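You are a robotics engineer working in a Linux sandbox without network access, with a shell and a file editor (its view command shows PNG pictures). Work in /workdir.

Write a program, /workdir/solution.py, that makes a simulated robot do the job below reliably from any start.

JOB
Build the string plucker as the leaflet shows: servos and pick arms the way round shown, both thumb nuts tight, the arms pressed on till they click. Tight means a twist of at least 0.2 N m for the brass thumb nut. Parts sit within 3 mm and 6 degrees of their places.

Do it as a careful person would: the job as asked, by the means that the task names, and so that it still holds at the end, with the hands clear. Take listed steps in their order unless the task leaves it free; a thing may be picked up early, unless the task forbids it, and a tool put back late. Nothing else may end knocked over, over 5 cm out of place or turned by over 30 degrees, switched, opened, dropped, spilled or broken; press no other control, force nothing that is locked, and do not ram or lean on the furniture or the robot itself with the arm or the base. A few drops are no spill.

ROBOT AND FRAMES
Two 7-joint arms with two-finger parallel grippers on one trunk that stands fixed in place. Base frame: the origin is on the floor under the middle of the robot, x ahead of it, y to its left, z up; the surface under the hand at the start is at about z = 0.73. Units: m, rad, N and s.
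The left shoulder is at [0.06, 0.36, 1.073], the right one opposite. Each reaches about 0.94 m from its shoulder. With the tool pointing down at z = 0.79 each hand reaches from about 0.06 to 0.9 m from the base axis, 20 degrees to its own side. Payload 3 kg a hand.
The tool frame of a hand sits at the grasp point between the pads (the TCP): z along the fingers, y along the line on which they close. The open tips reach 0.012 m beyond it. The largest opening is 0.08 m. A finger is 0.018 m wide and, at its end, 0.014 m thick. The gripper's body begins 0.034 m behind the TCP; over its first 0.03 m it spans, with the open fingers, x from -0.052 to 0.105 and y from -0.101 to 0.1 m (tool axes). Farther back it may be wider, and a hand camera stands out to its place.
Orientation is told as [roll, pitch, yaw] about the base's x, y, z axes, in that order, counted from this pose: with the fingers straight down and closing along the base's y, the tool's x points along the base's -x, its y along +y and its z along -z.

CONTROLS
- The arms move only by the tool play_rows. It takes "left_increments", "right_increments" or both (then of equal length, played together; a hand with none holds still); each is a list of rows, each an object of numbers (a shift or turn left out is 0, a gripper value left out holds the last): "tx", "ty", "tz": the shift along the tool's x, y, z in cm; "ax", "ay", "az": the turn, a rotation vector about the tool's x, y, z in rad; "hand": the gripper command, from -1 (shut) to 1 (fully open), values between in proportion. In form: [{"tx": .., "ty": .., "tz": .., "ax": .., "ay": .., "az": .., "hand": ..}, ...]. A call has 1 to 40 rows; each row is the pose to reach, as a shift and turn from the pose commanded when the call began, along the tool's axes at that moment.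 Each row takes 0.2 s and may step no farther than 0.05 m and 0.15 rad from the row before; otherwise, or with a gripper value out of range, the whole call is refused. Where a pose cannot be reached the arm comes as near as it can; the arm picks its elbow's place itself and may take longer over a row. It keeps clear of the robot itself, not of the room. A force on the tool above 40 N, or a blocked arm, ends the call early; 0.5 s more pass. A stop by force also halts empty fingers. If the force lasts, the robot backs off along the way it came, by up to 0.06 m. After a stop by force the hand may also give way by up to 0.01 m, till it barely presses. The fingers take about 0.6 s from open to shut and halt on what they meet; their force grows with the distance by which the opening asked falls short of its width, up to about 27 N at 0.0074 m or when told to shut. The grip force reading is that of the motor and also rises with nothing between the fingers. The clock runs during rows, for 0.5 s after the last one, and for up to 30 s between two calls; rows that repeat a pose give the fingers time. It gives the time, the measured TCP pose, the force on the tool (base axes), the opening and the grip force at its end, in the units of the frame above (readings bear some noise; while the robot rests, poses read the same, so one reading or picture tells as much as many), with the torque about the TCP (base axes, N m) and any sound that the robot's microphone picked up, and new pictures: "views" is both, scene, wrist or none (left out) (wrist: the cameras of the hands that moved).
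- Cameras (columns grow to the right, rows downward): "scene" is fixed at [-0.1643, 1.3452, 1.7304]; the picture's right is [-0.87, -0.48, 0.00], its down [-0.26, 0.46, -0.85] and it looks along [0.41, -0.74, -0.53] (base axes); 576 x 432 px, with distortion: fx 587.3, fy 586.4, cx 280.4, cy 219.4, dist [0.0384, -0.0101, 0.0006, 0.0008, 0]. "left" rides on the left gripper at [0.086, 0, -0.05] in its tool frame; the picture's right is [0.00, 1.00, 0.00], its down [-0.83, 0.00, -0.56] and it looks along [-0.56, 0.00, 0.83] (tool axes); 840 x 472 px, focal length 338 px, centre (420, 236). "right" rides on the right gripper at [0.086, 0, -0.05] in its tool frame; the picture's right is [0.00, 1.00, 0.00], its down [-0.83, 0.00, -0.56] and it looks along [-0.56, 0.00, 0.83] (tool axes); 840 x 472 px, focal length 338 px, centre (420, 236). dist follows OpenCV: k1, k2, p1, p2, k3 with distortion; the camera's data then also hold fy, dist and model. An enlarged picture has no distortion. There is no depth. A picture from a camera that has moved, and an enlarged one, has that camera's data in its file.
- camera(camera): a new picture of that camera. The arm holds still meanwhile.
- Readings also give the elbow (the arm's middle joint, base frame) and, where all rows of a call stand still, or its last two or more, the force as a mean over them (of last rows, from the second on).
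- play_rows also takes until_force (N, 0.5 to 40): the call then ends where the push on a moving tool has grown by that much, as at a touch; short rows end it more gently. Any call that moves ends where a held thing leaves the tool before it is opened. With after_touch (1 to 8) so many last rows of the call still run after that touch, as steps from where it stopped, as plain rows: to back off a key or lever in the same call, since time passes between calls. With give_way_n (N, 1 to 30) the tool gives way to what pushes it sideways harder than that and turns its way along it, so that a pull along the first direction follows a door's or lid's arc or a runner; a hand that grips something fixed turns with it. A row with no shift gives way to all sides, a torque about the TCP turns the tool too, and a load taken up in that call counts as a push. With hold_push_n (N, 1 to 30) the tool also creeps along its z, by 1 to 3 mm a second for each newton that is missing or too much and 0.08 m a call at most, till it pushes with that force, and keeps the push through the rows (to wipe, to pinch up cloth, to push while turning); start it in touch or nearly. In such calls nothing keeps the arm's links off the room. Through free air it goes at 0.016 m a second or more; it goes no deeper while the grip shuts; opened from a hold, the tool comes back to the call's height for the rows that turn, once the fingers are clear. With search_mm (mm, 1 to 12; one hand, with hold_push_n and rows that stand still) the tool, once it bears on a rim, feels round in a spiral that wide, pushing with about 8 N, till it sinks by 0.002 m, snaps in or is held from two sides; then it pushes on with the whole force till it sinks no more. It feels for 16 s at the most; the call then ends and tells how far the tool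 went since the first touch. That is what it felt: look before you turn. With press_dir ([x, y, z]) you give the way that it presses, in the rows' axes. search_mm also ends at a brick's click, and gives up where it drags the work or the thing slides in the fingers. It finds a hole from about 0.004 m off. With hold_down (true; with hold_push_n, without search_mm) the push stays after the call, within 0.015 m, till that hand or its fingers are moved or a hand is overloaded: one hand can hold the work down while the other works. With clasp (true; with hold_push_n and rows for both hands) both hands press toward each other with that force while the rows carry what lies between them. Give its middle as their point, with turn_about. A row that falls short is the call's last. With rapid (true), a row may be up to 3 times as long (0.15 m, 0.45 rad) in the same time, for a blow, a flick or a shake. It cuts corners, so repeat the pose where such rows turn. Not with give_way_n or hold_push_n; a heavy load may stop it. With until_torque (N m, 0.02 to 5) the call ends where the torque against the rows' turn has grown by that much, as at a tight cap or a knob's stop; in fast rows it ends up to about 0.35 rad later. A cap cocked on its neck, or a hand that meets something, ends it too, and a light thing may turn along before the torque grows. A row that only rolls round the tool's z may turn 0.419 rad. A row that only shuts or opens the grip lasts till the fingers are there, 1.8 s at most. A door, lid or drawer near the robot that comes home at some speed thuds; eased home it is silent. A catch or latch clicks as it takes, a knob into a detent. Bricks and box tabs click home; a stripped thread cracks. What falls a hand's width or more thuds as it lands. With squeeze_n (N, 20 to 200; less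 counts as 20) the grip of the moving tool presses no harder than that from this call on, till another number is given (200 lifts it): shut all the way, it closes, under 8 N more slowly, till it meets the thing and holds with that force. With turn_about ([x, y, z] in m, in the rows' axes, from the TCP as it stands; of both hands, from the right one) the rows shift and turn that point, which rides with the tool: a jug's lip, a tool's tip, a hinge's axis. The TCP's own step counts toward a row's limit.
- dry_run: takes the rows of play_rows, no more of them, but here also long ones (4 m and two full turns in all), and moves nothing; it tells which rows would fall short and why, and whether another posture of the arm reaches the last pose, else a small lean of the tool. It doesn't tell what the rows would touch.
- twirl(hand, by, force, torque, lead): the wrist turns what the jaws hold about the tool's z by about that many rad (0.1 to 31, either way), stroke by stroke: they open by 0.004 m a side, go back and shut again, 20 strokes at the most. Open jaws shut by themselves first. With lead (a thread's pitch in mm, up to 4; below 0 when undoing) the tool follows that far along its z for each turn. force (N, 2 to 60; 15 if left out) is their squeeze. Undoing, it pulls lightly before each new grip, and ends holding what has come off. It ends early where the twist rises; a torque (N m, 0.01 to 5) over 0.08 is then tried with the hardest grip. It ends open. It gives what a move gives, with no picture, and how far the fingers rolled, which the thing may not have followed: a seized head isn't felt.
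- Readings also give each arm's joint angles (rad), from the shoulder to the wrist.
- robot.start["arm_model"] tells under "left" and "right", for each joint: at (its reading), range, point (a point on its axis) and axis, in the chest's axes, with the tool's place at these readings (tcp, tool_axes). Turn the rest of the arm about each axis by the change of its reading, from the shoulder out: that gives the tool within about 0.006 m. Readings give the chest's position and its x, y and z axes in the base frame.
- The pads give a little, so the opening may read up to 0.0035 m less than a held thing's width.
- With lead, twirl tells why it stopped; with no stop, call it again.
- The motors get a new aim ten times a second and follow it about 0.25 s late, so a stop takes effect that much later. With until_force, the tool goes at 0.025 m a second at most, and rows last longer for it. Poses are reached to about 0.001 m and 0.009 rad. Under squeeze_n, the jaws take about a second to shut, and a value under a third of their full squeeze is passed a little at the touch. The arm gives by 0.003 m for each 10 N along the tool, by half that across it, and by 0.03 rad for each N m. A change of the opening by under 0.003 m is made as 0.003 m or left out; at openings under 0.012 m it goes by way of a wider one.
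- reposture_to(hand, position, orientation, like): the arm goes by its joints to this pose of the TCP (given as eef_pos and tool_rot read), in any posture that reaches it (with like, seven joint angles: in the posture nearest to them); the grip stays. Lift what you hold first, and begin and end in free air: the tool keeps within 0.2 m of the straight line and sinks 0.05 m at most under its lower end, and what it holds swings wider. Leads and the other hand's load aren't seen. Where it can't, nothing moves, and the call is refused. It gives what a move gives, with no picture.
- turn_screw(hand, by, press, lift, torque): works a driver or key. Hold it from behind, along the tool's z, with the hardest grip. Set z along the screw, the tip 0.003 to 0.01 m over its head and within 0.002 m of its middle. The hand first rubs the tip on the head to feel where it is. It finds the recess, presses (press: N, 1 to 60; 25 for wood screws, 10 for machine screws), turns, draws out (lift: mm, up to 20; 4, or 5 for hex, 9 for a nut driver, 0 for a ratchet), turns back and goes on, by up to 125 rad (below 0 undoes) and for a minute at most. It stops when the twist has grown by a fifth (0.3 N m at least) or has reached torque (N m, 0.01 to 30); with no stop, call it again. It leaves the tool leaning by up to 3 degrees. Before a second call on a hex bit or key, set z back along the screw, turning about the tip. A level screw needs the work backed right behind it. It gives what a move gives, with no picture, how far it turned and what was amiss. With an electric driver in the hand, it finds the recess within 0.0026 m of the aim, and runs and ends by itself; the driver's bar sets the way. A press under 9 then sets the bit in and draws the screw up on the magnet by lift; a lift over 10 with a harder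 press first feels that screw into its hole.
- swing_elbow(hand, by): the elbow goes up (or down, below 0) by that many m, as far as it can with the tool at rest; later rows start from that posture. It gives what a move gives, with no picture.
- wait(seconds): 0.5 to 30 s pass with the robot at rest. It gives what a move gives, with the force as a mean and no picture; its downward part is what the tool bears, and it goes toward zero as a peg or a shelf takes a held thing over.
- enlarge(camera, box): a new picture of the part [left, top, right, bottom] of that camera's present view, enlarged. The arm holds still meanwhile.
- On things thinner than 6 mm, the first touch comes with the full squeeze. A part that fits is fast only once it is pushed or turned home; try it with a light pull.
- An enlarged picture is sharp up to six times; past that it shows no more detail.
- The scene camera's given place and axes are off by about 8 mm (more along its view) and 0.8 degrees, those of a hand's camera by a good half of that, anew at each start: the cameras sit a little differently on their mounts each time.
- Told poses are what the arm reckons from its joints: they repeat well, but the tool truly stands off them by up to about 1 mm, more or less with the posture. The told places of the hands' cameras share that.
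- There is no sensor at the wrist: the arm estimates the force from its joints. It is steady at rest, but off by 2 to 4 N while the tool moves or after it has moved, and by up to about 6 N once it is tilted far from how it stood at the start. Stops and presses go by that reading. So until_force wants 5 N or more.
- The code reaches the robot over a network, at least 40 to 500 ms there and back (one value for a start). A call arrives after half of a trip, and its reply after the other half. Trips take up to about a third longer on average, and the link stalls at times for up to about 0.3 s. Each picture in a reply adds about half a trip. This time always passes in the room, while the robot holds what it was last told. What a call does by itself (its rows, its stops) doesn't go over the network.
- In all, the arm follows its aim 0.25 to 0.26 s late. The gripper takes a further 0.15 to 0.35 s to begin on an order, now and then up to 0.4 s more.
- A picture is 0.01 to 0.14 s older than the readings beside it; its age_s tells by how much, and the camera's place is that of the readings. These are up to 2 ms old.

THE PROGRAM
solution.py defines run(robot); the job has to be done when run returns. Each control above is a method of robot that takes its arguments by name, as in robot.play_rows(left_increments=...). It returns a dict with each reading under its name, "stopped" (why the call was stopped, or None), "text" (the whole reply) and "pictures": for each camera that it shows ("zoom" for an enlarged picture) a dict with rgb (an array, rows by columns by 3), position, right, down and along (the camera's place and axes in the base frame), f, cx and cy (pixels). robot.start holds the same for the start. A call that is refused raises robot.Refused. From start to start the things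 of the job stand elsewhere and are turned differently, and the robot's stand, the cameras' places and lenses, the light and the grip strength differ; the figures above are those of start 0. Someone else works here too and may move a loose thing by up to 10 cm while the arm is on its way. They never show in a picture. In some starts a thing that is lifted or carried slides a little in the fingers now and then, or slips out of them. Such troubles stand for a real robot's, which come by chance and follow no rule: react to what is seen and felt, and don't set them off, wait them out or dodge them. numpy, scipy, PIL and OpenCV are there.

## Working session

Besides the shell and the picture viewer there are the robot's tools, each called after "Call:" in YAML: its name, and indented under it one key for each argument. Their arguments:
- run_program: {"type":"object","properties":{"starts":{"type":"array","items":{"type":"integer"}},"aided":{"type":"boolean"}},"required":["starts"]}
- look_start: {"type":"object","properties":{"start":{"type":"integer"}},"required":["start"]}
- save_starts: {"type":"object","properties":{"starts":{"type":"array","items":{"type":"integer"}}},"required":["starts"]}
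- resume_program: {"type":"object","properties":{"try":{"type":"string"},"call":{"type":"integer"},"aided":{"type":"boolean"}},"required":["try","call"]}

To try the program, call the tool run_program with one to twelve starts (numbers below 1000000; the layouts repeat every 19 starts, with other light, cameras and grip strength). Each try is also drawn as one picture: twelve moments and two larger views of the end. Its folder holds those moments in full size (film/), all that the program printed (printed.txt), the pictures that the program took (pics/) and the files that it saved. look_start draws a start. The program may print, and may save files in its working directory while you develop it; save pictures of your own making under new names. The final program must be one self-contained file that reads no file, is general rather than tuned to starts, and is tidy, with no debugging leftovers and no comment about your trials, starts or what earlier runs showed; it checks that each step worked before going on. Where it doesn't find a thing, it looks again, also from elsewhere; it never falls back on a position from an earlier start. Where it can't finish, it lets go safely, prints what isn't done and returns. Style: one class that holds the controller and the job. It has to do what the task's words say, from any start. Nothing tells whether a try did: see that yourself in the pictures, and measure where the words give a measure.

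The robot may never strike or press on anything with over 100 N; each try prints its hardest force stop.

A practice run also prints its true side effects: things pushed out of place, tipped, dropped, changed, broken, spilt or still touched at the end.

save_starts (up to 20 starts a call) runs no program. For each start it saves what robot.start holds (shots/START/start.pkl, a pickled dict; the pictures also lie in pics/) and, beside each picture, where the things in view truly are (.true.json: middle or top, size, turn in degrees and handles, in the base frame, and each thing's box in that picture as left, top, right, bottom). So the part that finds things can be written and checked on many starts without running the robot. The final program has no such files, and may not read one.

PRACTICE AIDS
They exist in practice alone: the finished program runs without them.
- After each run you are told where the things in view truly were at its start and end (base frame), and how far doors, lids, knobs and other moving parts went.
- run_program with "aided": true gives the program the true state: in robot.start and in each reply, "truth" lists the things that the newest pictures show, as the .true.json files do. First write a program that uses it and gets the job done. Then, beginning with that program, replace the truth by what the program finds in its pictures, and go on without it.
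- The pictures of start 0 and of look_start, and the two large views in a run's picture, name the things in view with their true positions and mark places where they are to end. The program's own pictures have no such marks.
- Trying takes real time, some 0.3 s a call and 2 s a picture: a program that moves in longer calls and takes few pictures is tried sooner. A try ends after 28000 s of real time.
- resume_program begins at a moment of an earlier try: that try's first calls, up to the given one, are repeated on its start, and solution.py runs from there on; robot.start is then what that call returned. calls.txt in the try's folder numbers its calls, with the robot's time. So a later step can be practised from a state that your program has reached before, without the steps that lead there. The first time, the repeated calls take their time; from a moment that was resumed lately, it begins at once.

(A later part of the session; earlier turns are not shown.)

```bash
cd /workdir && md5sum solution.py && cat p[1-9].py | md5sum && wc -l solution.py && python -c "import ast;t=ast.parse(open('solution.py').read());print([ (type(n).__name__,n.name) for n in t.body if isinstance(n,(ast.ClassDef,ast.FunctionDef))])" && grep -nE "open\(|pickle|truth|imwrite|np\.load|np\.save" solution.py; ls runs | tail -14; cat runs/045_start324/printed.txt | tail -60
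```

```text
c3a411d0e2c06da2b32f81296e49d001  solution.py
c3a411d0e2c06da2b32f81296e49d001  -
1561 solution.py
[('FunctionDef', 'shift'), ('FunctionDef', 'turn'), ('FunctionDef', 'from_vector'), ('FunctionDef', 'to_vector'), ('FunctionDef', 'carry'), ('FunctionDef', 'unit'), ('FunctionDef', 'wrap'), ('FunctionDef', 'headings'), ('FunctionDef', 'lean_of'), ('FunctionDef', 'yaw_of'), ('FunctionDef', 'lies_flat'), ('FunctionDef', 'best'), ('FunctionDef', 'ranked'), ('FunctionDef', 'oblong'), ('FunctionDef', 'circle'), ('FunctionDef', 'slab'), ('FunctionDef', 'lathe'), ('FunctionDef', 'faces'), ('FunctionDef', 'make_model'), ('FunctionDef', 'frame_model'), ('FunctionDef', 'plate_model'), ('FunctionDef', 'servo_model'), ('FunctionDef', 'nut_model'), ('FunctionDef', 'arm_model'), ('FunctionDef', 'leaflet_model'), ('FunctionDef', 'finger_model'), ('FunctionDef', 'new_part'), ('FunctionDef', 'project'), ('FunctionDef', 'meet_plane'), ('FunctionDef', 'in_picture'), ('FunctionDef', 'show_through'), ('FunctionDef', 'hidden'), ('FunctionDef', 'in_sight'), ('FunctionDef', 'outline'), ('FunctionDef', 'edges_near'), ('FunctionDef', 'fit_edges'), ('FunctionDef', 'fit_bodies'), ('FunctionDef', 'colour_map'), ('FunctionDef', 'match_colours'), ('FunctionDef', 'match_in_space'), ('FunctionDef', 'match_attitudes'), ('FunctionDef', 'blanked'), ('FunctionDef', 'colour_spots'), ('FunctionDef', 'edge_maps'), ('FunctionDef', 'match_edges'), ('FunctionDef', 'tool_pose'), ('FunctionDef', 'shoulder'), ('FunctionDef', 'nearer_hand'), ('FunctionDef', 'lean_and_yaw'), ('FunctionDef', 'strain'), ('FunctionDef', 'between'), ('FunctionDef', 'hand_boxes'), ('FunctionDef', 'clearance'), ('FunctionDef', 'lowest'), ('FunctionDef', 'grasps'), ('FunctionDef', 'pinch'), ('FunctionDef', 'pinches'), ('FunctionDef',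 'set_down'), ('ClassDef', 'Plucker'), ('FunctionDef', 'run')]
043_start310
044_start311
045_start319
045_start320
045_start321
045_start322
045_start323
045_start324
045_start325
045_start326
045_start327
045_start328
045_start329
045_start330
Setback: the servo part slipped.
Setback: the left hand was held up: stopped in row 10 (left hand): the held thing left the tool; the commanded pose is now the measured one.
Setback: the left hand was held up: stopped in row 19 (left hand): the held thing left the tool; the commanded pose is now the measured one.
Setback: the right hand was held up: stopped in row 5 (right hand): the held thing left the tool; the commanded pose is now the measured one.
The plucker is built.
```

View /workdir/runs/045_start324/film.png

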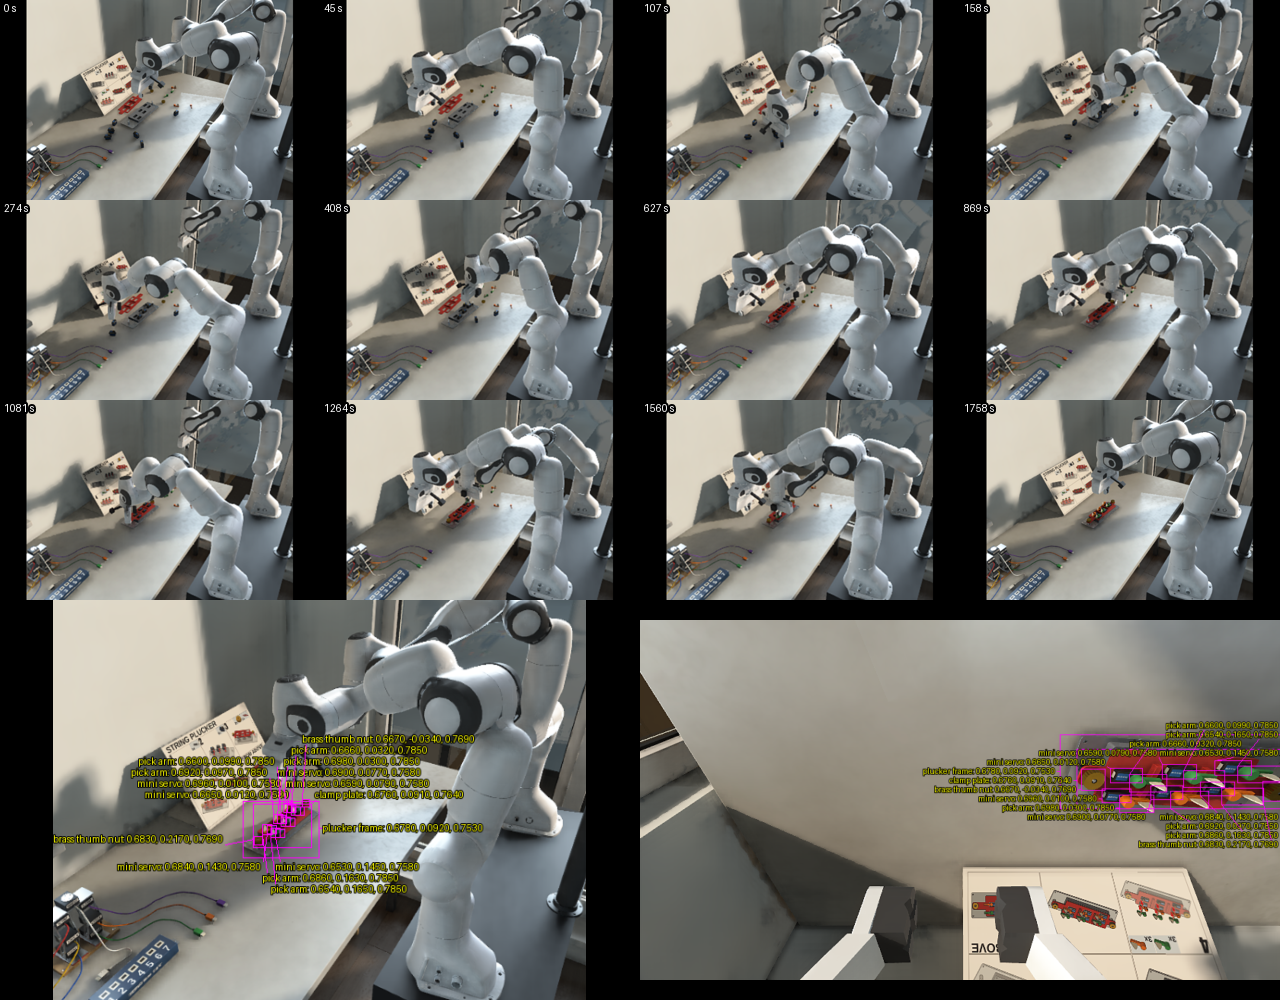

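```bash
cd /workdir && for d in runs/045_start*; do echo "== $d"; cut -c1-170 $d/printed.txt; done; grep -nE "#.*(start [0-9]|trial|earlier run|debug)" solution.py | head
```

```text
== runs/045_start319
The plucker is built.
== runs/045_start320
Setback: the left hand was held up: stopped in row 1 (left hand): the held thing left the tool; the commanded pose is now the measured one.
The plucker is built.
== runs/045_start321
The plucker is built.
== runs/045_start322
Setback: the right hand was held up: stopped in row 7 (right hand): the held thing left the tool; the commanded pose is now the measured one.
The plucker is built.
== runs/045_start323
The plucker is built.
== runs/045_start324
Setback: the servo part slipped.
Setback: the left hand was held up: stopped in row 10 (left hand): the held thing left the tool; the commanded pose is now the measured one.
Setback: the left hand was held up: stopped in row 19 (left hand): the held thing left the tool; the commanded pose is now the measured one.
Setback: the right hand was held up: stopped in row 5 (right hand): the held thing left the tool; the commanded pose is now the measured one.
The plucker is built.
== runs/045_start325
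The plucker is built.
== runs/045_start326
The plucker is built.
== runs/045_start327
The plucker is built.
== runs/045_start328
Setback: the servo part slipped.
The plucker is built.
== runs/045_start329
The plucker is built.
== runs/045_start330
Setback: the left hand was held up: stopped in row 7 (left hand): the held thing left the tool; the commanded pose is now the measured one.
The plucker is built.
```

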